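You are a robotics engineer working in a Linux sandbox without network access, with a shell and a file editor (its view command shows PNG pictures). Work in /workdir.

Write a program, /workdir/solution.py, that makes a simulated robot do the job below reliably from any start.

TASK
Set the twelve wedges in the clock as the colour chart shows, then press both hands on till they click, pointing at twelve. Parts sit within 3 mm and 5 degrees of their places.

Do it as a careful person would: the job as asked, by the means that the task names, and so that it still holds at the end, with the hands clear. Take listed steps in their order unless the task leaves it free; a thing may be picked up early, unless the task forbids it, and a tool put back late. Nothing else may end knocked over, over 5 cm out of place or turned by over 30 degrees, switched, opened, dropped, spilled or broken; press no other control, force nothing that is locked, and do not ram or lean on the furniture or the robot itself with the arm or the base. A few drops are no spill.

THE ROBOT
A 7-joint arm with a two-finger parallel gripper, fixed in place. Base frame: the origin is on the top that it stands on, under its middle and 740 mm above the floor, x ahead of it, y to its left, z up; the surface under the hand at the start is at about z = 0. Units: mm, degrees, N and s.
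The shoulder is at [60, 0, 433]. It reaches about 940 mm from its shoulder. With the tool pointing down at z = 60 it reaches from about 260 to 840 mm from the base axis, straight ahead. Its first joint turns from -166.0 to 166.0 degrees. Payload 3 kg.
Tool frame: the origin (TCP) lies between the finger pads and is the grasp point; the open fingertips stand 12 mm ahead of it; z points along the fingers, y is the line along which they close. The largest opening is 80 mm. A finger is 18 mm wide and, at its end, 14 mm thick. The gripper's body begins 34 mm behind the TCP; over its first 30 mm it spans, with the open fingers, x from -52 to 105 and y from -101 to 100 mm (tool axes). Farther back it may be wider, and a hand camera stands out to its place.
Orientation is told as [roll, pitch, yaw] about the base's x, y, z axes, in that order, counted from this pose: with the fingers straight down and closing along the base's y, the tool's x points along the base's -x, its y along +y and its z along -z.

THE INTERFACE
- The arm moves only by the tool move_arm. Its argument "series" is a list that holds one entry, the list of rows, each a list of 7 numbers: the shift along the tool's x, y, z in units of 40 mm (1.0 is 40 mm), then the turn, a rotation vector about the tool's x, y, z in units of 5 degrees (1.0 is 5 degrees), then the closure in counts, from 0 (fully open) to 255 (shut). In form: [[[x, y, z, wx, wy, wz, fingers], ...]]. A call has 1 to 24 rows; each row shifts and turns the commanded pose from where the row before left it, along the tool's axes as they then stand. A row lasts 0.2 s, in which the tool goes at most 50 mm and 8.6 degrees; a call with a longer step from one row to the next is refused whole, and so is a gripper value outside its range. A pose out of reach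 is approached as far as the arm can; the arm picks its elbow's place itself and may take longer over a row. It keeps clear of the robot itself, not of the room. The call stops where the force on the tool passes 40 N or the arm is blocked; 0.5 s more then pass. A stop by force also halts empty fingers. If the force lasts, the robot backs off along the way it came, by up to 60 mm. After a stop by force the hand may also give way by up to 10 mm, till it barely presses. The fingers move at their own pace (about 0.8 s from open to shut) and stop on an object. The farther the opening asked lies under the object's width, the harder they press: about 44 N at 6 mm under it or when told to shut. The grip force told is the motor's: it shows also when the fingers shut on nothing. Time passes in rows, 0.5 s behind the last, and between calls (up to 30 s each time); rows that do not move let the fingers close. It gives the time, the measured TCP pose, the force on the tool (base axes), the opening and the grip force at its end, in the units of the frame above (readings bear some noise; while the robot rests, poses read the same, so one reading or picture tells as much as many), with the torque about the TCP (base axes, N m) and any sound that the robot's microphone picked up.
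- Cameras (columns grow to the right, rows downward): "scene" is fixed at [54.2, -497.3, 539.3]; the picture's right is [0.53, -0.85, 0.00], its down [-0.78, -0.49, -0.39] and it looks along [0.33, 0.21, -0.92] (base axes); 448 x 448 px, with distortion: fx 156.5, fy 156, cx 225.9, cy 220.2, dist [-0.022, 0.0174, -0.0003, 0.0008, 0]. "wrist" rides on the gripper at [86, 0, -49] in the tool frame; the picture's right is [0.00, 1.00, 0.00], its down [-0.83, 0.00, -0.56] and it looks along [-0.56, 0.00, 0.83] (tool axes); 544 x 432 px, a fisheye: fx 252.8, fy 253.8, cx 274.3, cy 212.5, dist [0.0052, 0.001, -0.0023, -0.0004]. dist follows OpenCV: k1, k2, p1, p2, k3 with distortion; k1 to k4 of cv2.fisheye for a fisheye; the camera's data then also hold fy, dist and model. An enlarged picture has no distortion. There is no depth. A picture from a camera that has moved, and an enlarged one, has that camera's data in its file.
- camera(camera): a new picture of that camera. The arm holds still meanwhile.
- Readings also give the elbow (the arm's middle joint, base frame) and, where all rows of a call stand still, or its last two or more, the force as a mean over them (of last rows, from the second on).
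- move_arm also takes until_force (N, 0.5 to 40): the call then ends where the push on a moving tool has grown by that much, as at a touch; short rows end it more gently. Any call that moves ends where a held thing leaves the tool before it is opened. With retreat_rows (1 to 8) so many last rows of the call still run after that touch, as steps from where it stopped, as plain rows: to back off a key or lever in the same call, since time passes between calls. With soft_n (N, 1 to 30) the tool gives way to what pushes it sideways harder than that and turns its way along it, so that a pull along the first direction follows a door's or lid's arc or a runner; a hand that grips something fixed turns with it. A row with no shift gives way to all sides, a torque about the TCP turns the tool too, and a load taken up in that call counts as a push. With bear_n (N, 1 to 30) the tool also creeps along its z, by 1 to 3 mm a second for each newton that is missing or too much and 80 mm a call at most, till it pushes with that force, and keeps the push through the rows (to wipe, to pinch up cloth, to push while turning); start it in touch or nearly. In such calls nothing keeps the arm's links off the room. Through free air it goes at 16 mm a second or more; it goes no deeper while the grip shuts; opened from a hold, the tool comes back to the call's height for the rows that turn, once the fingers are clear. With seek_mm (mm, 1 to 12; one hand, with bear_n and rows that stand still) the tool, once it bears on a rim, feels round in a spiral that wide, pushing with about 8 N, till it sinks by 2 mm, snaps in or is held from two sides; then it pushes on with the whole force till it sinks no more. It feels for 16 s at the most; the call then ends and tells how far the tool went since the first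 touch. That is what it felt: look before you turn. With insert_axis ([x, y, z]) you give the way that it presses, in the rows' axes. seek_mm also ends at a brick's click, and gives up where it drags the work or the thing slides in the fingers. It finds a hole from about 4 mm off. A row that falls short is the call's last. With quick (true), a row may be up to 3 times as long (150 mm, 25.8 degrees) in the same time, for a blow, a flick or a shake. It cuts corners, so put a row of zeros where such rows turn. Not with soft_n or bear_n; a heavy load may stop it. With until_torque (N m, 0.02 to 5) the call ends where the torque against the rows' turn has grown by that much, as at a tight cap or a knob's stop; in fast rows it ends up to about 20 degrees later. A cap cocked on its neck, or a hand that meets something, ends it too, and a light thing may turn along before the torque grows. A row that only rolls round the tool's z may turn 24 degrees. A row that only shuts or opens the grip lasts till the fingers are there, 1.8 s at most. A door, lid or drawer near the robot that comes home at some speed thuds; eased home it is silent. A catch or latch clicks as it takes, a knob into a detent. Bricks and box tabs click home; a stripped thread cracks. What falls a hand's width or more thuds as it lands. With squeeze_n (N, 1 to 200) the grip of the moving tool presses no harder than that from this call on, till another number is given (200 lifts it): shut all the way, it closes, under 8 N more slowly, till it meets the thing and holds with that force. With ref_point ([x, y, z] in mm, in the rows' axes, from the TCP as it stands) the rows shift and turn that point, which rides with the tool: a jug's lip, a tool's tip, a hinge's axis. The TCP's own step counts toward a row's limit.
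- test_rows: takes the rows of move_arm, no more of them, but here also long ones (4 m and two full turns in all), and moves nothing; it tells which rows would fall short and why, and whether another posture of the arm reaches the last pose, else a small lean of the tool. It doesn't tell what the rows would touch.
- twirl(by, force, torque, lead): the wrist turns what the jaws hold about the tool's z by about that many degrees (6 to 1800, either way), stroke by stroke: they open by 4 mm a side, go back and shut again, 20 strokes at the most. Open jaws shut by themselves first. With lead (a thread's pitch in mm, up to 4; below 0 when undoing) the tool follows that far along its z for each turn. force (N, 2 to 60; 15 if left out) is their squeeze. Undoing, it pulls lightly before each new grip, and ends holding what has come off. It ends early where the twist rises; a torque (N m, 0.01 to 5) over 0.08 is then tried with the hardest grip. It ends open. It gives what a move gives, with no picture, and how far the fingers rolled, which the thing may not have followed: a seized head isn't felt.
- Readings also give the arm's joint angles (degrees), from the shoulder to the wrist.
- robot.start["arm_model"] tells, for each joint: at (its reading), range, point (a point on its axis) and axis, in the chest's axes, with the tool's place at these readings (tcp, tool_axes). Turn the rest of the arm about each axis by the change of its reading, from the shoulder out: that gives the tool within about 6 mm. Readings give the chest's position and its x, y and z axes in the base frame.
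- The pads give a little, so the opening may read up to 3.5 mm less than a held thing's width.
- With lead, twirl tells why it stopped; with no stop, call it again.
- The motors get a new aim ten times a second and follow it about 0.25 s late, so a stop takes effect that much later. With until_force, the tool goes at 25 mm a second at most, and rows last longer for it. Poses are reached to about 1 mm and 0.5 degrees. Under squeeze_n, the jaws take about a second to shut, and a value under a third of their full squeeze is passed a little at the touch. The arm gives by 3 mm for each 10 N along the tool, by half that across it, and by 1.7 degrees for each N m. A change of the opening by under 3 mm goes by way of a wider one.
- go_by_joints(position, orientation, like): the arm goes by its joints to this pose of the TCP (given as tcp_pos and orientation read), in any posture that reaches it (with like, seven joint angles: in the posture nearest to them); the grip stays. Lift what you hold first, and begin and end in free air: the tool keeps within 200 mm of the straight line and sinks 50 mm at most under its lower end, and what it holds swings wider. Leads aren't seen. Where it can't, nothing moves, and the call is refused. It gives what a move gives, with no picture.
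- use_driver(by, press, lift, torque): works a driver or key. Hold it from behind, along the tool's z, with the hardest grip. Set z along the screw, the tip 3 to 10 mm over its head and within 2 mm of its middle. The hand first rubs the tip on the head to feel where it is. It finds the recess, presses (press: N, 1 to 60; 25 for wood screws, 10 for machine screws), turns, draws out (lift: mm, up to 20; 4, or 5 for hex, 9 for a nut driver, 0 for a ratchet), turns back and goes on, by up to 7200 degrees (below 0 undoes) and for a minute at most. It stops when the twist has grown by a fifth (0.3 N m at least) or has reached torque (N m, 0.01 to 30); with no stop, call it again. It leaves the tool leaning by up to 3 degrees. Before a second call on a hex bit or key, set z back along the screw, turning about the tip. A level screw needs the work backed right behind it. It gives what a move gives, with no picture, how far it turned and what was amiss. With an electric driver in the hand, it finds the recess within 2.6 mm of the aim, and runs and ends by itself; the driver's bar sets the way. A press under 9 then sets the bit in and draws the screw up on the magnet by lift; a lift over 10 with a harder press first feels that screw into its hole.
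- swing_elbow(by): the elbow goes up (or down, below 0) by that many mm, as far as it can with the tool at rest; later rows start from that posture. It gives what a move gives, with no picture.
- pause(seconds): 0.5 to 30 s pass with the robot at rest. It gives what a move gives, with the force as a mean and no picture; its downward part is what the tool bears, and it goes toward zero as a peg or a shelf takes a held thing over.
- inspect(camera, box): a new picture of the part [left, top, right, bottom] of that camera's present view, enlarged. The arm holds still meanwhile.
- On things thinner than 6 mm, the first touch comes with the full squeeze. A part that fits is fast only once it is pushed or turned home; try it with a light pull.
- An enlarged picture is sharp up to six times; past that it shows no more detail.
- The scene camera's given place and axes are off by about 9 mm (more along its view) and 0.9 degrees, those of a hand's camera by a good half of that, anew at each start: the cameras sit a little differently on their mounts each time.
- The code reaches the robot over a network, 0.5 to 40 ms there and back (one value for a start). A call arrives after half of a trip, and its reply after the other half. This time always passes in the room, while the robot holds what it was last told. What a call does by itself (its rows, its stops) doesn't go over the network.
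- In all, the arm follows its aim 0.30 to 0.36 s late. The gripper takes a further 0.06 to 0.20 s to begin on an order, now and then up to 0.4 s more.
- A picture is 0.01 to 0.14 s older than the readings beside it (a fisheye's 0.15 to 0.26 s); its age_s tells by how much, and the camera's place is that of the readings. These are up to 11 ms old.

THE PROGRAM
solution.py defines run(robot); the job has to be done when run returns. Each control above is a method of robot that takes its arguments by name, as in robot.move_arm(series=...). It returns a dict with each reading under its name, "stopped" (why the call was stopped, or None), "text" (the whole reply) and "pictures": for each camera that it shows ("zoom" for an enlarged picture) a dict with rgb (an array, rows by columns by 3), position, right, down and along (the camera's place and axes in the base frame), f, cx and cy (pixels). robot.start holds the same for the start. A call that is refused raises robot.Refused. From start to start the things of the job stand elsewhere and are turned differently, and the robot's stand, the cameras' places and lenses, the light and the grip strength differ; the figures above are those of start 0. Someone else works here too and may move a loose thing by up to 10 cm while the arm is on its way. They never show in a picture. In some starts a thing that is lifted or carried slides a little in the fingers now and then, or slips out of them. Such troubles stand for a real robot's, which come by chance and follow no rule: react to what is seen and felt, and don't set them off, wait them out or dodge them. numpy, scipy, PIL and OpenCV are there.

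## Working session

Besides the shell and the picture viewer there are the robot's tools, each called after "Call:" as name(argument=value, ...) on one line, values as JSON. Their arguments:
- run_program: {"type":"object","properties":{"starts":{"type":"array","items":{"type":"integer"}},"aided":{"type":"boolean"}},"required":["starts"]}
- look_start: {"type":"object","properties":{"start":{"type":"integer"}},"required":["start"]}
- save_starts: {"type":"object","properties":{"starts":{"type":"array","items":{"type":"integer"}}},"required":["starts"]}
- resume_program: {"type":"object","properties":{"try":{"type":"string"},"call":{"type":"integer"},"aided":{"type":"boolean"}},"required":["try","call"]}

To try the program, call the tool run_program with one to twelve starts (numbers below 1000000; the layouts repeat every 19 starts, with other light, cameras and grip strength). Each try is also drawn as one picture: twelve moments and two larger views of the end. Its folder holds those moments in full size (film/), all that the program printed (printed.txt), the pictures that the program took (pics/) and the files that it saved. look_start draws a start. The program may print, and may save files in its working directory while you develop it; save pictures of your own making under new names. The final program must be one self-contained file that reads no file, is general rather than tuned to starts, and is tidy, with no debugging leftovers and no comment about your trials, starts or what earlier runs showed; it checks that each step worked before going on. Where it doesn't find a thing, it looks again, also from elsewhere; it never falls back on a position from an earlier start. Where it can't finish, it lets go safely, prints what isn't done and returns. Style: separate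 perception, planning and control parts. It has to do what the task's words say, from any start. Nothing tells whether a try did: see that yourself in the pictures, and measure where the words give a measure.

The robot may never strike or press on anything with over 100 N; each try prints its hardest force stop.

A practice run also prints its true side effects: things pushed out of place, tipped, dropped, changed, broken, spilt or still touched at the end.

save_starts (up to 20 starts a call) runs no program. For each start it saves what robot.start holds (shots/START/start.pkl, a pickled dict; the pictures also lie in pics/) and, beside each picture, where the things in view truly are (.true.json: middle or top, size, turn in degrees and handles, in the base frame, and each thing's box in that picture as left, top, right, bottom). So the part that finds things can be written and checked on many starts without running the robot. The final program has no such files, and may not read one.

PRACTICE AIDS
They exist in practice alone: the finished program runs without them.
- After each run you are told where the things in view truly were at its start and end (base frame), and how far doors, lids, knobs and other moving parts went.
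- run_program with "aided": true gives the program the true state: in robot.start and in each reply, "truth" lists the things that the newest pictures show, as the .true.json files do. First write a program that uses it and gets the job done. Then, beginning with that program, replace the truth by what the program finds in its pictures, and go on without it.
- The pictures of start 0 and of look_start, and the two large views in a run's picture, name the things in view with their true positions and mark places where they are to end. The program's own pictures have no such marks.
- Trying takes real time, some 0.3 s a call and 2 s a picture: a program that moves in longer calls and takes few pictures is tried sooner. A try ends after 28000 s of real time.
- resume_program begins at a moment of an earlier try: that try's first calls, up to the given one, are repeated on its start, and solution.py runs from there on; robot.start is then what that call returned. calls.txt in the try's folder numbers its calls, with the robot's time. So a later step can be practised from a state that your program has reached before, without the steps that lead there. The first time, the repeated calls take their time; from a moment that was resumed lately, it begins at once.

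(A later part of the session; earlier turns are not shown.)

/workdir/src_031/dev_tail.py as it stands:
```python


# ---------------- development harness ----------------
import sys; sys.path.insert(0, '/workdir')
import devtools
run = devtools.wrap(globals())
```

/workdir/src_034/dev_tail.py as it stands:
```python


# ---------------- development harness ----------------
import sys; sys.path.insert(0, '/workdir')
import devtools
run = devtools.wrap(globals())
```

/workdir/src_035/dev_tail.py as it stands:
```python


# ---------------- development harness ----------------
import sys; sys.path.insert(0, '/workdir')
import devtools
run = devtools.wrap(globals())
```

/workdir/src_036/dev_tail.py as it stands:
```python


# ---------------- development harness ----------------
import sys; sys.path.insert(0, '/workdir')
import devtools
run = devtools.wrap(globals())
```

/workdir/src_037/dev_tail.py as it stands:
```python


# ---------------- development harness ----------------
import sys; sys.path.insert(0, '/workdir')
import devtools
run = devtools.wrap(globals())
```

Call:
run_program(starts=[99,109,111,112,113,114,115,116,117,118,119,120], aided=true)

```text
start 99: the program ran to its end; ended at 794 s after 471 calls; force stops 0; side effects: none; picture: runs/037_start99/film.png
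truly, at the start (base frame, mm): clock dial middle [292.0, 276.0, 25.0], turned -80.0 degrees; yellow wedge middle [243.0, 3.0, 19.0], turned -85.0 degrees; orange wedge middle [230.0, 508.0, 19.0], turned -86.0 degrees; red wedge middle [353.0, -84.0, 19.0], turned 8.0 degrees; pink wedge middle [346.0, 578.0, 19.0], turned 171.0 degrees; purple wedge middle [246.0, 674.0, 19.0], turned 87.0 degrees; blue wedge middle [376.0, 65.0, 19.0], turned 123.0 degrees; teal wedge middle [323.0, 481.0, 19.0], turned -18.0 degrees; green wedge middle [196.0, 65.0, 17.0], turned -62.0 degrees; brown wedge middle [231.0, 576.0, 19.0], turned -98.0 degrees; black wedge middle [327.0, -11.0, 19.0], turned -56.0 degrees; grey wedge middle [415.0, 621.0, 19.0], turned -20.0 degrees; white wedge middle [344.0, -156.0, 11.0], turned 105.0 degrees; hour hand middle [444.0, 540.0, 13.0], turned 90.0 degrees; minute hand middle [589.0, 7.0, 7.0], turned 151.0 degrees; colour chart middle [590.0, 503.0, 133.0], turned -88.0 degrees
truly, at the end (base frame, mm): clock dial middle [293.0, 274.0, 25.0], turned -80.0 degrees; yellow wedge middle [375.0, 289.0, 31.0], turned -80.0 degrees; orange wedge middle [370.0, 240.0, 31.0], turned -110.0 degrees; red wedge middle [342.0, 201.0, 31.0], turned -140.0 degrees; pink wedge middle [299.0, 181.0, 31.0], turned -170.0 degrees; purple wedge middle [251.0, 185.0, 31.0], turned 160.0 degrees; blue wedge middle [212.0, 213.0, 31.0], turned 130.0 degrees; teal wedge middle [191.0, 257.0, 31.0], turned 100.0 degrees; green wedge middle [196.0, 305.0, 31.0], turned 69.0 degrees; brown wedge middle [223.0, 344.0, 31.0], turned 40.0 degrees; black wedge middle [267.0, 364.0, 31.0], turned 10.0 degrees; grey wedge middle [315.0, 360.0, 31.0], turned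 -20.0 degrees; white wedge middle [354.0, 333.0, 31.0], turned -50.0 degrees; hour hand middle [297.0, 275.0, 35.0], turned -80.0 degrees; minute hand middle [303.0, 276.0, 49.0], turned -81.0 degrees; wedge board middle [316.0, 575.0, 4.0], turned -91.0 degrees
The wedge 5 slipped out of the fingers.
The wedge 10 slipped out of the fingers.
Done: all parts sit within 0.7 mm and 0.8 degrees of their places, both hands pressed on.
calls 471 sim 794 real 831 cpu 85

start 109: the program ran to its end; ended at 866 s after 530 calls; force stops 0; side effects: none; picture: runs/037_start109/film.png
truly, at the start (base frame, mm): clock dial middle [306.0, 179.0, 25.0], turned -94.0 degrees; yellow wedge middle [169.0, -116.0, 14.0], turned -174.0 degrees; orange wedge middle [230.0, 397.0, 19.0], turned -85.0 degrees; red wedge middle [426.0, -252.0, 11.0], turned 138.0 degrees; pink wedge middle [310.0, 465.0, 19.0], turned -93.0 degrees; purple wedge middle [226.0, 619.0, 11.0], turned -118.0 degrees; blue wedge middle [301.0, -2.0, 19.0], turned 9.0 degrees; teal wedge middle [364.0, 349.0, 15.0], turned 80.0 degrees; green wedge middle [167.0, -20.0, 14.0], turned -87.0 degrees; brown wedge middle [230.0, 465.0, 19.0], turned -97.0 degrees; black wedge middle [321.0, -105.0, 19.0], turned 42.0 degrees; grey wedge middle [289.0, 597.0, 11.0], turned 4.0 degrees; white wedge middle [83.0, -228.0, 11.0], turned -15.0 degrees; hour hand middle [418.0, 494.0, 14.0], turned 177.0 degrees; minute hand middle [397.0, -166.0, 15.0], turned 130.0 degrees; wedge board middle [315.0, -95.0, 4.0], turned -90.0 degrees
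truly, at the end (base frame, mm): clock dial middle [307.0, 178.0, 25.0], turned -93.0 degrees; yellow wedge middle [390.0, 174.0, 31.0], turned -94.0 degrees; orange wedge middle [375.0, 128.0, 31.0], turned -123.0 degrees; red wedge middle [339.0, 96.0, 31.0], turned -154.0 degrees; pink wedge middle [291.0, 86.0, 31.0], turned 177.0 degrees; purple wedge middle [246.0, 102.0, 31.0], turned 147.0 degrees; blue wedge middle [214.0, 137.0, 31.0], turned 117.0 degrees; teal wedge middle [204.0, 185.0, 31.0], turned 87.0 degrees; green wedge middle [219.0, 230.0, 31.0], turned 57.0 degrees; brown wedge middle [255.0, 262.0, 31.0], turned 26.0 degrees; black wedge middle [302.0, 272.0, 31.0], turned -3.0 degrees; grey wedge middle [348.0, 257.0, 31.0], turned -34.0 degrees; white wedge middle [380.0, 221.0, 31.0], turned -63.0 degrees; hour hand middle [310.0, 178.0, 35.0], turned -94.0 degrees; minute hand middle [317.0, 178.0, 49.0], turned -94.0 degrees; wedge board middle [315.0, -95.0, 4.0], turned -90.0 degrees
Done: all parts sit within 0.8 mm and 1.1 degrees of their places, both hands pressed on.
calls 530 sim 866 real 895 cpu 102

start 111: the program ran to its end; ended at 814 s after 480 calls; force stops 0; side effects: none; picture: runs/037_start111/film.png
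truly, at the start (base frame, mm): clock dial middle [324.0, 192.0, 25.0], turned -90.0 degrees; yellow wedge middle [207.0, -139.0, 19.0], turned -61.0 degrees; orange wedge middle [209.0, 392.0, 19.0], turned -90.0 degrees; red wedge middle [308.0, -220.0, 15.0], turned 27.0 degrees; pink wedge middle [294.0, 453.0, 19.0], turned -98.0 degrees; purple wedge middle [220.0, 528.0, 19.0], turned -102.0 degrees; blue wedge middle [349.0, 1.0, 19.0], turned -109.0 degrees; teal wedge middle [289.0, 386.0, 19.0], turned -96.0 degrees; green wedge middle [190.0, 3.0, 19.0], turned -151.0 degrees; brown wedge middle [215.0, 460.0, 19.0], turned -102.0 degrees; black wedge middle [310.0, -95.0, 19.0], turned -82.0 degrees; grey wedge middle [255.0, 645.0, 11.0], turned -141.0 degrees; white wedge middle [226.0, -246.0, 11.0], turned -100.0 degrees; hour hand middle [346.0, 394.0, 14.0], turned 166.0 degrees; minute hand middle [533.0, -120.0, 7.0], turned -127.0 degrees; wedge board middle [315.0, -95.0, 4.0], turned -90.0 degrees
truly, at the end (base frame, mm): clock dial middle [323.0, 190.0, 25.0], turned -90.0 degrees; yellow wedge middle [405.0, 190.0, 31.0], turned -89.0 degrees; orange wedge middle [394.0, 144.0, 31.0], turned -120.0 degrees; red wedge middle [360.0, 110.0, 31.0], turned -149.0 degrees; pink wedge middle [313.0, 97.0, 31.0], turned -179.0 degrees; purple wedge middle [267.0, 109.0, 31.0], turned 150.0 degrees; blue wedge middle [232.0, 143.0, 31.0], turned 120.0 degrees; teal wedge middle [220.0, 189.0, 31.0], turned 91.0 degrees; green wedge middle [232.0, 236.0, 31.0], turned 61.0 degrees; brown wedge middle [265.0, 270.0, 31.0], turned 30.0 degrees; black wedge middle [312.0, 283.0, 31.0], turned 0.0 degrees; grey wedge middle [359.0, 271.0, 31.0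], turned -29.0 degrees; white wedge middle [393.0, 237.0, 31.0], turned -60.0 degrees; hour hand middle [326.0, 190.0, 35.0], turned -89.0 degrees; minute hand middle [333.0, 190.0, 49.0], turned -89.0 degrees; wedge board middle [299.0, 453.0, 4.0], turned -95.0 degrees
Done: all parts sit within 0.7 mm and 1.0 degrees of their places, both hands pressed on.
calls 480 sim 814 real 836 cpu 83

start 112: the program ran to its end; ended at 756 s after 468 calls; force stops 0; side effects: none; picture: runs/037_start112/film.png
truly, at the start (base frame, mm): clock dial middle [297.0, -422.0, 25.0], turned -99.0 degrees; yellow wedge middle [241.0, -701.0, 19.0], turned -91.0 degrees; orange wedge middle [254.0, -201.0, 19.0], turned -117.0 degrees; red wedge middle [325.0, -798.0, 19.0], turned 11.0 degrees; pink wedge middle [307.0, -134.0, 19.0], turned -93.0 degrees; purple wedge middle [270.0, 31.0, 11.0], turned -64.0 degrees; blue wedge middle [328.0, -643.0, 19.0], turned -98.0 degrees; teal wedge middle [357.0, -213.0, 19.0], turned -156.0 degrees; green wedge middle [137.0, -636.0, 11.0], turned 71.0 degrees; brown wedge middle [227.0, -135.0, 19.0], turned -97.0 degrees; black wedge middle [336.0, -708.0, 19.0], turned 2.0 degrees; grey wedge middle [345.0, -14.0, 16.0], turned -128.0 degrees; white wedge middle [131.0, -714.0, 11.0], turned 65.0 degrees; hour hand middle [411.0, -106.0, 14.0], turned -7.0 degrees; minute hand middle [422.0, -714.0, 15.0], turned -111.0 degrees
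truly, at the end (base frame, mm): clock dial middle [299.0, -422.0, 25.0], turned -99.0 degrees; yellow wedge middle [381.0, -435.0, 31.0], turned -99.0 degrees; orange wedge middle [362.0, -478.0, 31.0], turned -129.0 degrees; red wedge middle [323.0, -507.0, 31.0], turned -159.0 degrees; pink wedge middle [276.0, -512.0, 31.0], turned 171.0 degrees; purple wedge middle [231.0, -493.0, 31.0], turned 141.0 degrees; blue wedge middle [203.0, -454.0, 31.0], turned 111.0 degrees; teal wedge middle [198.0, -406.0, 31.0], turned 81.0 degrees; green wedge middle [217.0, -363.0, 31.0], turned 51.0 degrees; brown wedge middle [256.0, -334.0, 31.0], turned 21.0 degrees; black wedge middle [303.0, -328.0, 31.0], turned -9.0 degrees; grey wedge middle [347.0, -348.0, 31.0], turned -39.0 degrees; white wedge middle [376.0, -386.0, 31.0], turned -69.0 degrees; hour hand middle [303.0, -423.0, 35.0], turned -99.0 degrees; minute hand middle [309.0, -423.0, 49.0], turned -99.0 degrees; colour chart middle [584.0, -263.0, 133.0], turned -93.0 degrees
Done: all parts sit within 0.5 mm and 1.2 degrees of their places, both hands pressed on.
calls 468 sim 756 real 831 cpu 76

start 113: the program ran to its end; ended at 874 s after 514 calls; force stops 0; side effects: none; picture: runs/037_start113/film.png
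truly, at the start (base frame, mm): clock dial middle [313.0, 174.0, 25.0], turned -90.0 degrees; yellow wedge middle [178.0, -80.0, 16.0], turned -66.0 degrees; orange wedge middle [225.0, 396.0, 19.0], turned -83.0 degrees; red wedge middle [334.0, -243.0, 11.0], turned -12.0 degrees; pink wedge middle [303.0, 427.0, 19.0], turned -158.0 degrees; purple wedge middle [255.0, 614.0, 11.0], turned 83.0 degrees; blue wedge middle [382.0, -16.0, 19.0], turned 162.0 degrees; teal wedge middle [317.0, 355.0, 18.0], turned 164.0 degrees; green wedge middle [247.0, -27.0, 19.0], turned -22.0 degrees; brown wedge middle [225.0, 509.0, 19.0], turned 7.0 degrees; black wedge middle [315.0, -128.0, 19.0], turned 151.0 degrees; grey wedge middle [355.0, 601.0, 11.0], turned 163.0 degrees; white wedge middle [220.0, -242.0, 11.0], turned -99.0 degrees; hour hand middle [412.0, 536.0, 14.0], turned -127.0 degrees; minute hand middle [405.0, -112.0, 15.0], turned -22.0 degrees; wedge board middle [315.0, -95.0, 4.0], turned -90.0 degrees
truly, at the end (base frame, mm): clock dial middle [314.0, 173.0, 25.0], turned -90.0 degrees; yellow wedge middle [397.0, 173.0, 31.0], turned -90.0 degrees; orange wedge middle [385.0, 127.0, 31.0], turned -120.0 degrees; red wedge middle [351.0, 93.0, 31.0], turned -151.0 degrees; pink wedge middle [303.0, 80.0, 31.0], turned -180.0 degrees; purple wedge middle [257.0, 93.0, 31.0], turned 150.0 degrees; blue wedge middle [223.0, 126.0, 31.0], turned 120.0 degrees; teal wedge middle [211.0, 173.0, 31.0], turned 89.0 degrees; green wedge middle [224.0, 219.0, 31.0], turned 60.0 degrees; brown wedge middle [258.0, 254.0, 31.0], turned 30.0 degrees; black wedge middle [305.0, 266.0, 31.0], turned 0.0 degrees; grey wedge middle [351.0, 253.0, 31.0],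 turned -30.0 degrees; white wedge middle [385.0, 220.0, 31.0], turned -60.0 degrees; hour hand middle [318.0, 173.0, 35.0], turned -90.0 degrees; minute hand middle [324.0, 173.0, 49.0], turned -90.0 degrees; wedge board middle [315.0, -95.0, 4.0], turned -90.0 degrees
Done: all parts sit within 0.7 mm and 0.6 degrees of their places, both hands pressed on.
calls 514 sim 874 real 909 cpu 107

start 114: the program ran to its end; ended at 713 s after 441 calls; force stops 0; side effects: none; picture: runs/037_start114/film.png
truly, at the start (base frame, mm): clock dial middle [310.0, -214.0, 25.0], turned -96.0 degrees; yellow wedge middle [179.0, -529.0, 16.0], turned -5.0 degrees; orange wedge middle [266.0, -15.0, 19.0], turned 151.0 degrees; red wedge middle [328.0, -636.0, 11.0], turned 90.0 degrees; pink wedge middle [317.0, 77.0, 19.0], turned -86.0 degrees; purple wedge middle [234.0, 191.0, 15.0], turned 173.0 degrees; blue wedge middle [310.0, -427.0, 19.0], turned -92.0 degrees; teal wedge middle [368.0, 3.0, 19.0], turned 126.0 degrees; green wedge middle [145.0, -429.0, 11.0], turned 147.0 degrees; brown wedge middle [246.0, 96.0, 19.0], turned 128.0 degrees; black wedge middle [299.0, -502.0, 19.0], turned -32.0 degrees; grey wedge middle [308.0, 144.0, 19.0], turned -80.0 degrees; white wedge middle [100.0, -612.0, 11.0], turned -99.0 degrees; hour hand middle [371.0, 123.0, 14.0], turned 125.0 degrees; minute hand middle [373.0, -559.0, 15.0], turned -151.0 degrees; wedge board middle [315.0, -495.0, 4.0], turned -90.0 degrees
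truly, at the end (base frame, mm): clock dial middle [309.0, -214.0, 25.0], turned -97.0 degrees; yellow wedge middle [391.0, -223.0, 31.0], turned -97.0 degrees; orange wedge middle [374.0, -268.0, 31.0], turned -127.0 degrees; red wedge middle [336.0, -298.0, 31.0], turned -156.0 degrees; pink wedge middle [288.0, -305.0, 31.0], turned 174.0 degrees; purple wedge middle [243.0, -288.0, 31.0], turned 143.0 degrees; blue wedge middle [213.0, -250.0, 31.0], turned 114.0 degrees; teal wedge middle [206.0, -202.0, 31.0], turned 83.0 degrees; green wedge middle [224.0, -157.0, 31.0], turned 53.0 degrees; brown wedge middle [262.0, -127.0, 31.0], turned 24.0 degrees; black wedge middle [309.0, -120.0, 31.0], turned -7.0 degrees; grey wedge middle [354.0, -138.0, 31.0], turned -36.0 degrees; white wedge middle [384.0, -176.0, 31.0], turned -67.0 degrees; hour hand middle [312.0, -214.0, 35.0], turned -97.0 degrees; minute hand middle [319.0, -215.0, 49.0], turned -97.0 degrees; colour chart middle [595.0, -74.0, 133.0], turned -88.0 degrees
Done: all parts sit within 0.7 mm and 0.6 degrees of their places, both hands pressed on.
calls 441 sim 713 real 790 cpu 67

start 115: the program ran to its end; ended at 724 s after 421 calls; force stops 0; side effects: none; picture: runs/037_start115/film.png
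truly, at the start (base frame, mm): clock dial middle [246.0, 299.0, 25.0], turned 0.0 degrees; yellow wedge middle [205.0, 0.0, 19.0], turned 174.0 degrees; orange wedge middle [230.0, 497.0, 19.0], turned -85.0 degrees; red wedge middle [340.0, -92.0, 19.0], turned -18.0 degrees; pink wedge middle [317.0, 556.0, 19.0], turned -34.0 degrees; purple wedge middle [252.0, 750.0, 11.0], turned -118.0 degrees; blue wedge middle [309.0, 110.0, 19.0], turned 147.0 degrees; teal wedge middle [310.0, 497.0, 19.0], turned -91.0 degrees; green wedge middle [213.0, 97.0, 19.0], turned 35.0 degrees; brown wedge middle [230.0, 599.0, 19.0], turned 40.0 degrees; black wedge middle [310.0, 5.0, 19.0], turned -82.0 degrees; grey wedge middle [344.0, 702.0, 11.0], turned 118.0 degrees; white wedge middle [233.0, -174.0, 11.0], turned 72.0 degrees; hour hand middle [422.0, 615.0, 14.0], turned 154.0 degrees; minute hand middle [450.0, -6.0, 15.0], turned -108.0 degrees; wedge board middle [315.0, 5.0, 4.0], turned -90.0 degrees
truly, at the end (base frame, mm): clock dial middle [244.0, 299.0, 25.0], turned -1.0 degrees; yellow wedge middle [246.0, 383.0, 31.0], turned -1.0 degrees; orange wedge middle [292.0, 369.0, 31.0], turned -31.0 degrees; red wedge middle [326.0, 335.0, 31.0], turned -61.0 degrees; pink wedge middle [338.0, 288.0, 31.0], turned -91.0 degrees; purple wedge middle [324.0, 242.0, 31.0], turned -121.0 degrees; blue wedge middle [290.0, 208.0, 31.0], turned -151.0 degrees; teal wedge middle [243.0, 196.0, 31.0], turned 179.0 degrees; green wedge middle [197.0, 209.0, 31.0], turned 149.0 degrees; brown wedge middle [162.0, 244.0, 31.0], turned 119.0 degrees; black wedge middle [152.0, 291.0, 31.0], turned 89.0 degrees; grey wedge middle [164.0, 337.0, 31.0], turned 59.0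 degrees; white wedge middle [199.0, 371.0, 31.0], turned 29.0 degrees; hour hand middle [245.0, 303.0, 35.0], turned -1.0 degrees; minute hand middle [244.0, 310.0, 49.0], turned 0.0 degrees; wedge board middle [315.0, 565.0, 4.0], turned -90.0 degrees
Done: all parts sit within 0.7 mm and 0.6 degrees of their places, both hands pressed on.
calls 421 sim 724 real 726 cpu 76

start 116: the program ran to its end; ended at 861 s after 510 calls; force stops 0; side effects: none; picture: runs/037_start116/film.png
truly, at the start (base frame, mm): clock dial middle [325.0, -15.0, 25.0], turned -90.0 degrees; yellow wedge middle [187.0, -293.0, 18.0], turned 59.0 degrees; orange wedge middle [210.0, 211.0, 19.0], turned -91.0 degrees; red wedge middle [372.0, -460.0, 11.0], turned 152.0 degrees; pink wedge middle [296.0, 271.0, 19.0], turned -99.0 degrees; purple wedge middle [248.0, 376.0, 19.0], turned -155.0 degrees; blue wedge middle [309.0, -219.0, 19.0], turned -89.0 degrees; teal wedge middle [314.0, 166.0, 19.0], turned 25.0 degrees; green wedge middle [130.0, -213.0, 11.0], turned 38.0 degrees; brown wedge middle [216.0, 279.0, 19.0], turned -103.0 degrees; black wedge middle [313.0, -287.0, 19.0], turned -79.0 degrees; grey wedge middle [316.0, 362.0, 19.0], turned 64.0 degrees; white wedge middle [108.0, -448.0, 11.0], turned -134.0 degrees; hour hand middle [436.0, 307.0, 14.0], turned -51.0 degrees; minute hand middle [394.0, -244.0, 15.0], turned 88.0 degrees; wedge board middle [318.0, -287.0, 4.0], turned -87.0 degrees
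truly, at the end (base frame, mm): clock dial middle [324.0, -16.0, 25.0], turned -90.0 degrees; yellow wedge middle [407.0, -16.0, 31.0], turned -89.0 degrees; orange wedge middle [396.0, -62.0, 31.0], turned -120.0 degrees; red wedge middle [362.0, -96.0, 31.0], turned -150.0 degrees; pink wedge middle [315.0, -109.0, 31.0], turned -179.0 degrees; purple wedge middle [269.0, -97.0, 31.0], turned 150.0 degrees; blue wedge middle [234.0, -64.0, 31.0], turned 120.0 degrees; teal wedge middle [221.0, -17.0, 31.0], turned 90.0 degrees; green wedge middle [233.0, 30.0, 31.0], turned 61.0 degrees; brown wedge middle [267.0, 64.0, 31.0], turned 30.0 degrees; black wedge middle [313.0, 77.0, 31.0], turned 0.0 degrees; grey wedge middle [360.0, 64.0, 31.0], turned -30.0 degrees; white wedge middle [395.0, 31.0, 31.0], turned -60.0 degrees; hour hand middle [328.0, -16.0, 35.0], turned -88.0 degrees; minute hand middle [334.0, -16.0, 49.0], turned -89.0 degrees; wedge board middle [318.0, -287.0, 4.0], turned -87.0 degrees
Done: all parts sit within 0.6 mm and 1.2 degrees of their places, both hands pressed on.
calls 510 sim 861 real 910 cpu 99

start 117: the program ran to its end; ended at 694 s after 446 calls; force stops 0; side effects: none; picture: runs/037_start117/film.png
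truly, at the start (base frame, mm): clock dial middle [353.0, 193.0, 25.0], turned -141.0 degrees; yellow wedge middle [220.0, -131.0, 19.0], turned 117.0 degrees; orange wedge middle [583.0, 249.0, 19.0], turned -129.0 degrees; red wedge middle [368.0, -347.0, 11.0], turned 162.0 degrees; pink wedge middle [688.0, 242.0, 19.0], turned -138.0 degrees; purple wedge middle [758.0, 398.0, 11.0], turned -19.0 degrees; blue wedge middle [373.0, -125.0, 19.0], turned -132.0 degrees; teal wedge middle [661.0, 163.0, 19.0], turned 88.0 degrees; green wedge middle [335.0, -68.0, 19.0], turned 166.0 degrees; brown wedge middle [631.0, 297.0, 19.0], turned -141.0 degrees; black wedge middle [293.0, -145.0, 19.0], turned -127.0 degrees; grey wedge middle [787.0, 323.0, 14.0], turned 79.0 degrees; white wedge middle [243.0, -318.0, 11.0], turned 19.0 degrees; hour hand middle [764.0, 234.0, 14.0], turned -49.0 degrees; minute hand middle [549.0, -235.0, 7.0], turned 54.0 degrees; wedge board middle [297.0, -149.0, 4.0], turned -135.0 degrees
truly, at the end (base frame, mm): clock dial middle [352.0, 193.0, 25.0], turned -141.0 degrees; yellow wedge middle [405.0, 128.0, 31.0], turned -141.0 degrees; orange wedge middle [361.0, 109.0, 31.0], turned -171.0 degrees; red wedge middle [313.0, 113.0, 31.0], turned 160.0 degrees; pink wedge middle [274.0, 142.0, 31.0], turned 129.0 degrees; purple wedge middle [255.0, 185.0, 31.0], turned 99.0 degrees; blue wedge middle [259.0, 234.0, 31.0], turned 69.0 degrees; teal wedge middle [287.0, 273.0, 31.0], turned 39.0 degrees; green wedge middle [331.0, 293.0, 31.0], turned 9.0 degrees; brown wedge middle [379.0, 287.0, 31.0], turned -20.0 degrees; black wedge middle [418.0, 259.0, 31.0], turned -50.0 degrees; grey wedge middle [438.0, 215.0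, 31.0], turned -81.0 degrees; white wedge middle [433.0, 168.0, 31.0], turned -111.0 degrees; hour hand middle [355.0, 190.0, 35.0], turned -140.0 degrees; minute hand middle [359.0, 185.0, 49.0], turned -141.0 degrees
The wedge 11 slipped out of the fingers.
Done: all parts sit within 0.5 mm and 0.6 degrees of their places, both hands pressed on.
calls 446 sim 694 real 723 cpu 73

start 118: the program ran to its end; ended at 760 s after 441 calls; force stops 0; side effects: none; picture: runs/037_start118/film.png
truly, at the start (base frame, mm): clock dial middle [292.0, 276.0, 25.0], turned -80.0 degrees; yellow wedge middle [243.0, 3.0, 19.0], turned -85.0 degrees; orange wedge middle [230.0, 508.0, 19.0], turned -86.0 degrees; red wedge middle [353.0, -84.0, 19.0], turned 8.0 degrees; pink wedge middle [346.0, 578.0, 19.0], turned 171.0 degrees; purple wedge middle [246.0, 674.0, 19.0], turned 87.0 degrees; blue wedge middle [376.0, 65.0, 19.0], turned 123.0 degrees; teal wedge middle [323.0, 481.0, 19.0], turned -18.0 degrees; green wedge middle [196.0, 65.0, 17.0], turned -62.0 degrees; brown wedge middle [231.0, 576.0, 19.0], turned -98.0 degrees; black wedge middle [327.0, -11.0, 19.0], turned -56.0 degrees; grey wedge middle [415.0, 621.0, 19.0], turned -20.0 degrees; white wedge middle [344.0, -156.0, 11.0], turned 105.0 degrees; hour hand middle [444.0, 540.0, 13.0], turned 90.0 degrees; minute hand middle [589.0, 7.0, 7.0], turned 151.0 degrees; wedge board middle [316.0, 575.0, 4.0], turned -91.0 degrees
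truly, at the end (base frame, mm): clock dial middle [291.0, 276.0, 25.0], turned -79.0 degrees; yellow wedge middle [372.0, 292.0, 31.0], turned -79.0 degrees; orange wedge middle [369.0, 243.0, 31.0], turned -109.0 degrees; red wedge middle [342.0, 204.0, 31.0], turned -139.0 degrees; pink wedge middle [298.0, 183.0, 31.0], turned -169.0 degrees; purple wedge middle [251.0, 187.0, 31.0], turned 160.0 degrees; blue wedge middle [210.0, 214.0, 31.0], turned 131.0 degrees; teal wedge middle [190.0, 257.0, 31.0], turned 100.0 degrees; green wedge middle [193.0, 305.0, 31.0], turned 70.0 degrees; brown wedge middle [220.0, 346.0, 31.0], turned 41.0 degrees; black wedge middle [264.0, 366.0, 31.0], turned 10.0 degrees; grey wedge middle [312.0, 362.0, 31.0], turned -20.0 degrees; white wedge middle [352.0, 336.0, 31.0], turned -49.0 degrees; hour hand middle [295.0, 277.0, 35.0], turned -80.0 degrees; minute hand middle [301.0, 278.0, 49.0], turned -80.0 degrees; wedge board middle [316.0, 575.0, 4.0], turned -91.0 degrees
Done: all parts sit within 0.6 mm and 1.0 degrees of their places, both hands pressed on.
calls 441 sim 760 real 767 cpu 75

start 119: the program ran to its end; ended at 714 s after 426 calls; force stops 0; side effects: none; picture: runs/037_start119/film.png
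truly, at the start (base frame, mm): clock dial middle [325.0, 185.0, 25.0], turned -90.0 degrees; yellow wedge middle [239.0, -131.0, 19.0], turned 103.0 degrees; orange wedge middle [236.0, 353.0, 18.0], turned -133.0 degrees; red wedge middle [379.0, -180.0, 19.0], turned -122.0 degrees; pink wedge middle [320.0, 492.0, 19.0], turned -18.0 degrees; purple wedge middle [230.0, 533.0, 19.0], turned -97.0 degrees; blue wedge middle [356.0, 0.0, 19.0], turned -27.0 degrees; teal wedge middle [333.0, 368.0, 19.0], turned 175.0 degrees; green wedge middle [185.0, 8.0, 11.0], turned -178.0 degrees; brown wedge middle [230.0, 465.0, 19.0], turned -97.0 degrees; black wedge middle [326.0, -83.0, 19.0], turned -165.0 degrees; grey wedge middle [286.0, 606.0, 11.0], turned 173.0 degrees; white wedge middle [279.0, -198.0, 19.0], turned 51.0 degrees; hour hand middle [402.0, 462.0, 14.0], turned -30.0 degrees; minute hand middle [411.0, -91.0, 15.0], turned 135.0 degrees; colour chart middle [593.0, 441.0, 133.0], turned -89.0 degrees
truly, at the end (base frame, mm): clock dial middle [324.0, 185.0, 25.0], turned -90.0 degrees; yellow wedge middle [407.0, 186.0, 31.0], turned -90.0 degrees; orange wedge middle [396.0, 139.0, 31.0], turned -120.0 degrees; red wedge middle [361.0, 105.0, 31.0], turned -150.0 degrees; pink wedge middle [315.0, 93.0, 31.0], turned -180.0 degrees; purple wedge middle [268.0, 105.0, 31.0], turned 150.0 degrees; blue wedge middle [234.0, 139.0, 31.0], turned 120.0 degrees; teal wedge middle [222.0, 186.0, 31.0], turned 90.0 degrees; green wedge middle [234.0, 232.0, 31.0], turned 60.0 degrees; brown wedge middle [268.0, 266.0, 31.0], turned 30.0 degrees; black wedge middle [314.0, 278.0, 31.0], turned 0.0 degrees; grey wedge middle [361.0, 266.0, 31.0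], turned -30.0 degrees; white wedge middle [395.0, 232.0, 31.0], turned -60.0 degrees; hour hand middle [328.0, 185.0, 35.0], turned -90.0 degrees; minute hand middle [335.0, 185.0, 49.0], turned -90.0 degrees; wedge board middle [315.0, 465.0, 4.0], turned -90.0 degrees
Done: all parts sit within 0.6 mm and 0.6 degrees of their places, both hands pressed on.
calls 426 sim 714 real 779 cpu 76

start 120: the program ran to its end; ended at 693 s after 417 calls; force stops 0; side effects: none; picture: runs/037_start120/film.png
truly, at the start (base frame, mm): clock dial middle [238.0, 299.0, 25.0], turned -91.0 degrees; yellow wedge middle [290.0, 27.0, 19.0], turned 125.0 degrees; orange wedge middle [239.0, 467.0, 19.0], turned -94.0 degrees; red wedge middle [377.0, -118.0, 16.0], turned -154.0 degrees; pink wedge middle [378.0, 569.0, 19.0], turned 101.0 degrees; purple wedge middle [205.0, 727.0, 11.0], turned -50.0 degrees; blue wedge middle [362.0, 94.0, 19.0], turned 104.0 degrees; teal wedge middle [380.0, 497.0, 19.0], turned 79.0 degrees; green wedge middle [215.0, 80.0, 19.0], turned -54.0 degrees; brown wedge middle [279.0, 553.0, 19.0], turned -111.0 degrees; black wedge middle [376.0, 5.0, 19.0], turned -4.0 degrees; grey wedge middle [334.0, 666.0, 19.0], turned 142.0 degrees; white wedge middle [208.0, -166.0, 11.0], turned 57.0 degrees; hour hand middle [449.0, 559.0, 12.0], turned 73.0 degrees; minute hand middle [484.0, -14.0, 7.0], turned 23.0 degrees; wedge board middle [315.0, 565.0, 4.0], turned -90.0 degrees
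truly, at the end (base frame, mm): clock dial middle [237.0, 299.0, 25.0], turned -91.0 degrees; yellow wedge middle [320.0, 297.0, 31.0], turned -91.0 degrees; orange wedge middle [307.0, 251.0, 31.0], turned -121.0 degrees; red wedge middle [272.0, 218.0, 31.0], turned -151.0 degrees; pink wedge middle [225.0, 206.0, 31.0], turned 179.0 degrees; purple wedge middle [179.0, 219.0, 31.0], turned 148.0 degrees; blue wedge middle [146.0, 254.0, 31.0], turned 119.0 degrees; teal wedge middle [134.0, 300.0, 31.0], turned 89.0 degrees; green wedge middle [147.0, 347.0, 31.0], turned 59.0 degrees; brown wedge middle [182.0, 381.0, 31.0], turned 29.0 degrees; black wedge middle [229.0, 392.0, 31.0], turned -1.0 degrees; grey wedge middle [275.0, 378.0, 31.0], turned -31.0 degrees; white wedge middle [308.0, 344.0, 31.0], turned -60.0 degrees; hour hand middle [241.0, 299.0, 35.0], turned -89.0 degrees; minute hand middle [247.0, 299.0, 49.0], turned -91.0 degrees; wedge board middle [315.0, 565.0, 4.0], turned -90.0 degrees
Done: all parts sit within 0.6 mm and 2.3 degrees of their places, both hands pressed on.
calls 417 sim 693 real 721 cpu 78
```

```bash
cd /workdir && cat build.sh && cat dev.json; ls; wc -l src/*.py; grep -l haul runs/037_*/trace.txt 2>/dev/null; ls runs | tail -15
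```

```text
#!/bin/bash
cd /workdir; cat src/[1-8]*.py > sol.py
if [ "$1" = dev ]; then cat sol.py src/dev_tail.py > solution.py; elif [ "$1" = final ]; then cp sol.py solution.py; fi
{}
__pycache__
build.sh
dev.json
devlib.py
devtools.py
e1.py
e10.py
e11.py
e12.py
e13.py
e14.py
e15.py
e16.py
e17.py
e18.py
e19.py
e2.py
e20.py
e21.py
e3.py
e4.py
e5.py
e6.py
e7.py
e8.py
e9.py
ed.py
fitdial.py
fitdial2.py
mont.py
montage.py
pics
runs
shots
sim
sol.py
solution.py
solution_034.py
src
src_018
src_023
src_031
src_034
src_035
src_036
src_037
start0
t_99.py
t_a.py
t_b.py
t_bad.py
t_c.py
t_cal.py
t_calls.py
t_col.py
t_col2.py
t_col3.py
t_col4.py
t_col5.py
t_col6.py
t_col7.py
t_common.py
t_det.py
t_dial.py
t_fin.py
t_fp.py
t_fp2.py
t_hands.py
t_hb.py
t_held.py
t_map.py
t_moves.py
t_parts.py
t_pics.py
t_plan.py
t_plot.py
t_pockets.py
t_replay.py
t_resume.py
t_roll.py
t_scr.py
t_sim.py
t_snap.py
t_state.py
t_survey.py
t_track.py
t_why.py
t_why2.py
t_why3.py
t_x.py
t_y.py
t_z.py
t_z2.py
tri.py
tv.py
v
x_drag.py
x_pop.py
x_probe.py
x_turn.py
   292 src/10_geometry.py
   771 src/20_perception.py
   867 src/30_planning.py
   691 src/40_control.py
     6 src/dev_tail.py
  2627 total
036_start109
036_start110
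036_start99
037_start109
037_start111
037_start112
037_start113
037_start114
037_start115
037_start116
037_start117
037_start118
037_start119
037_start120
037_start99
```

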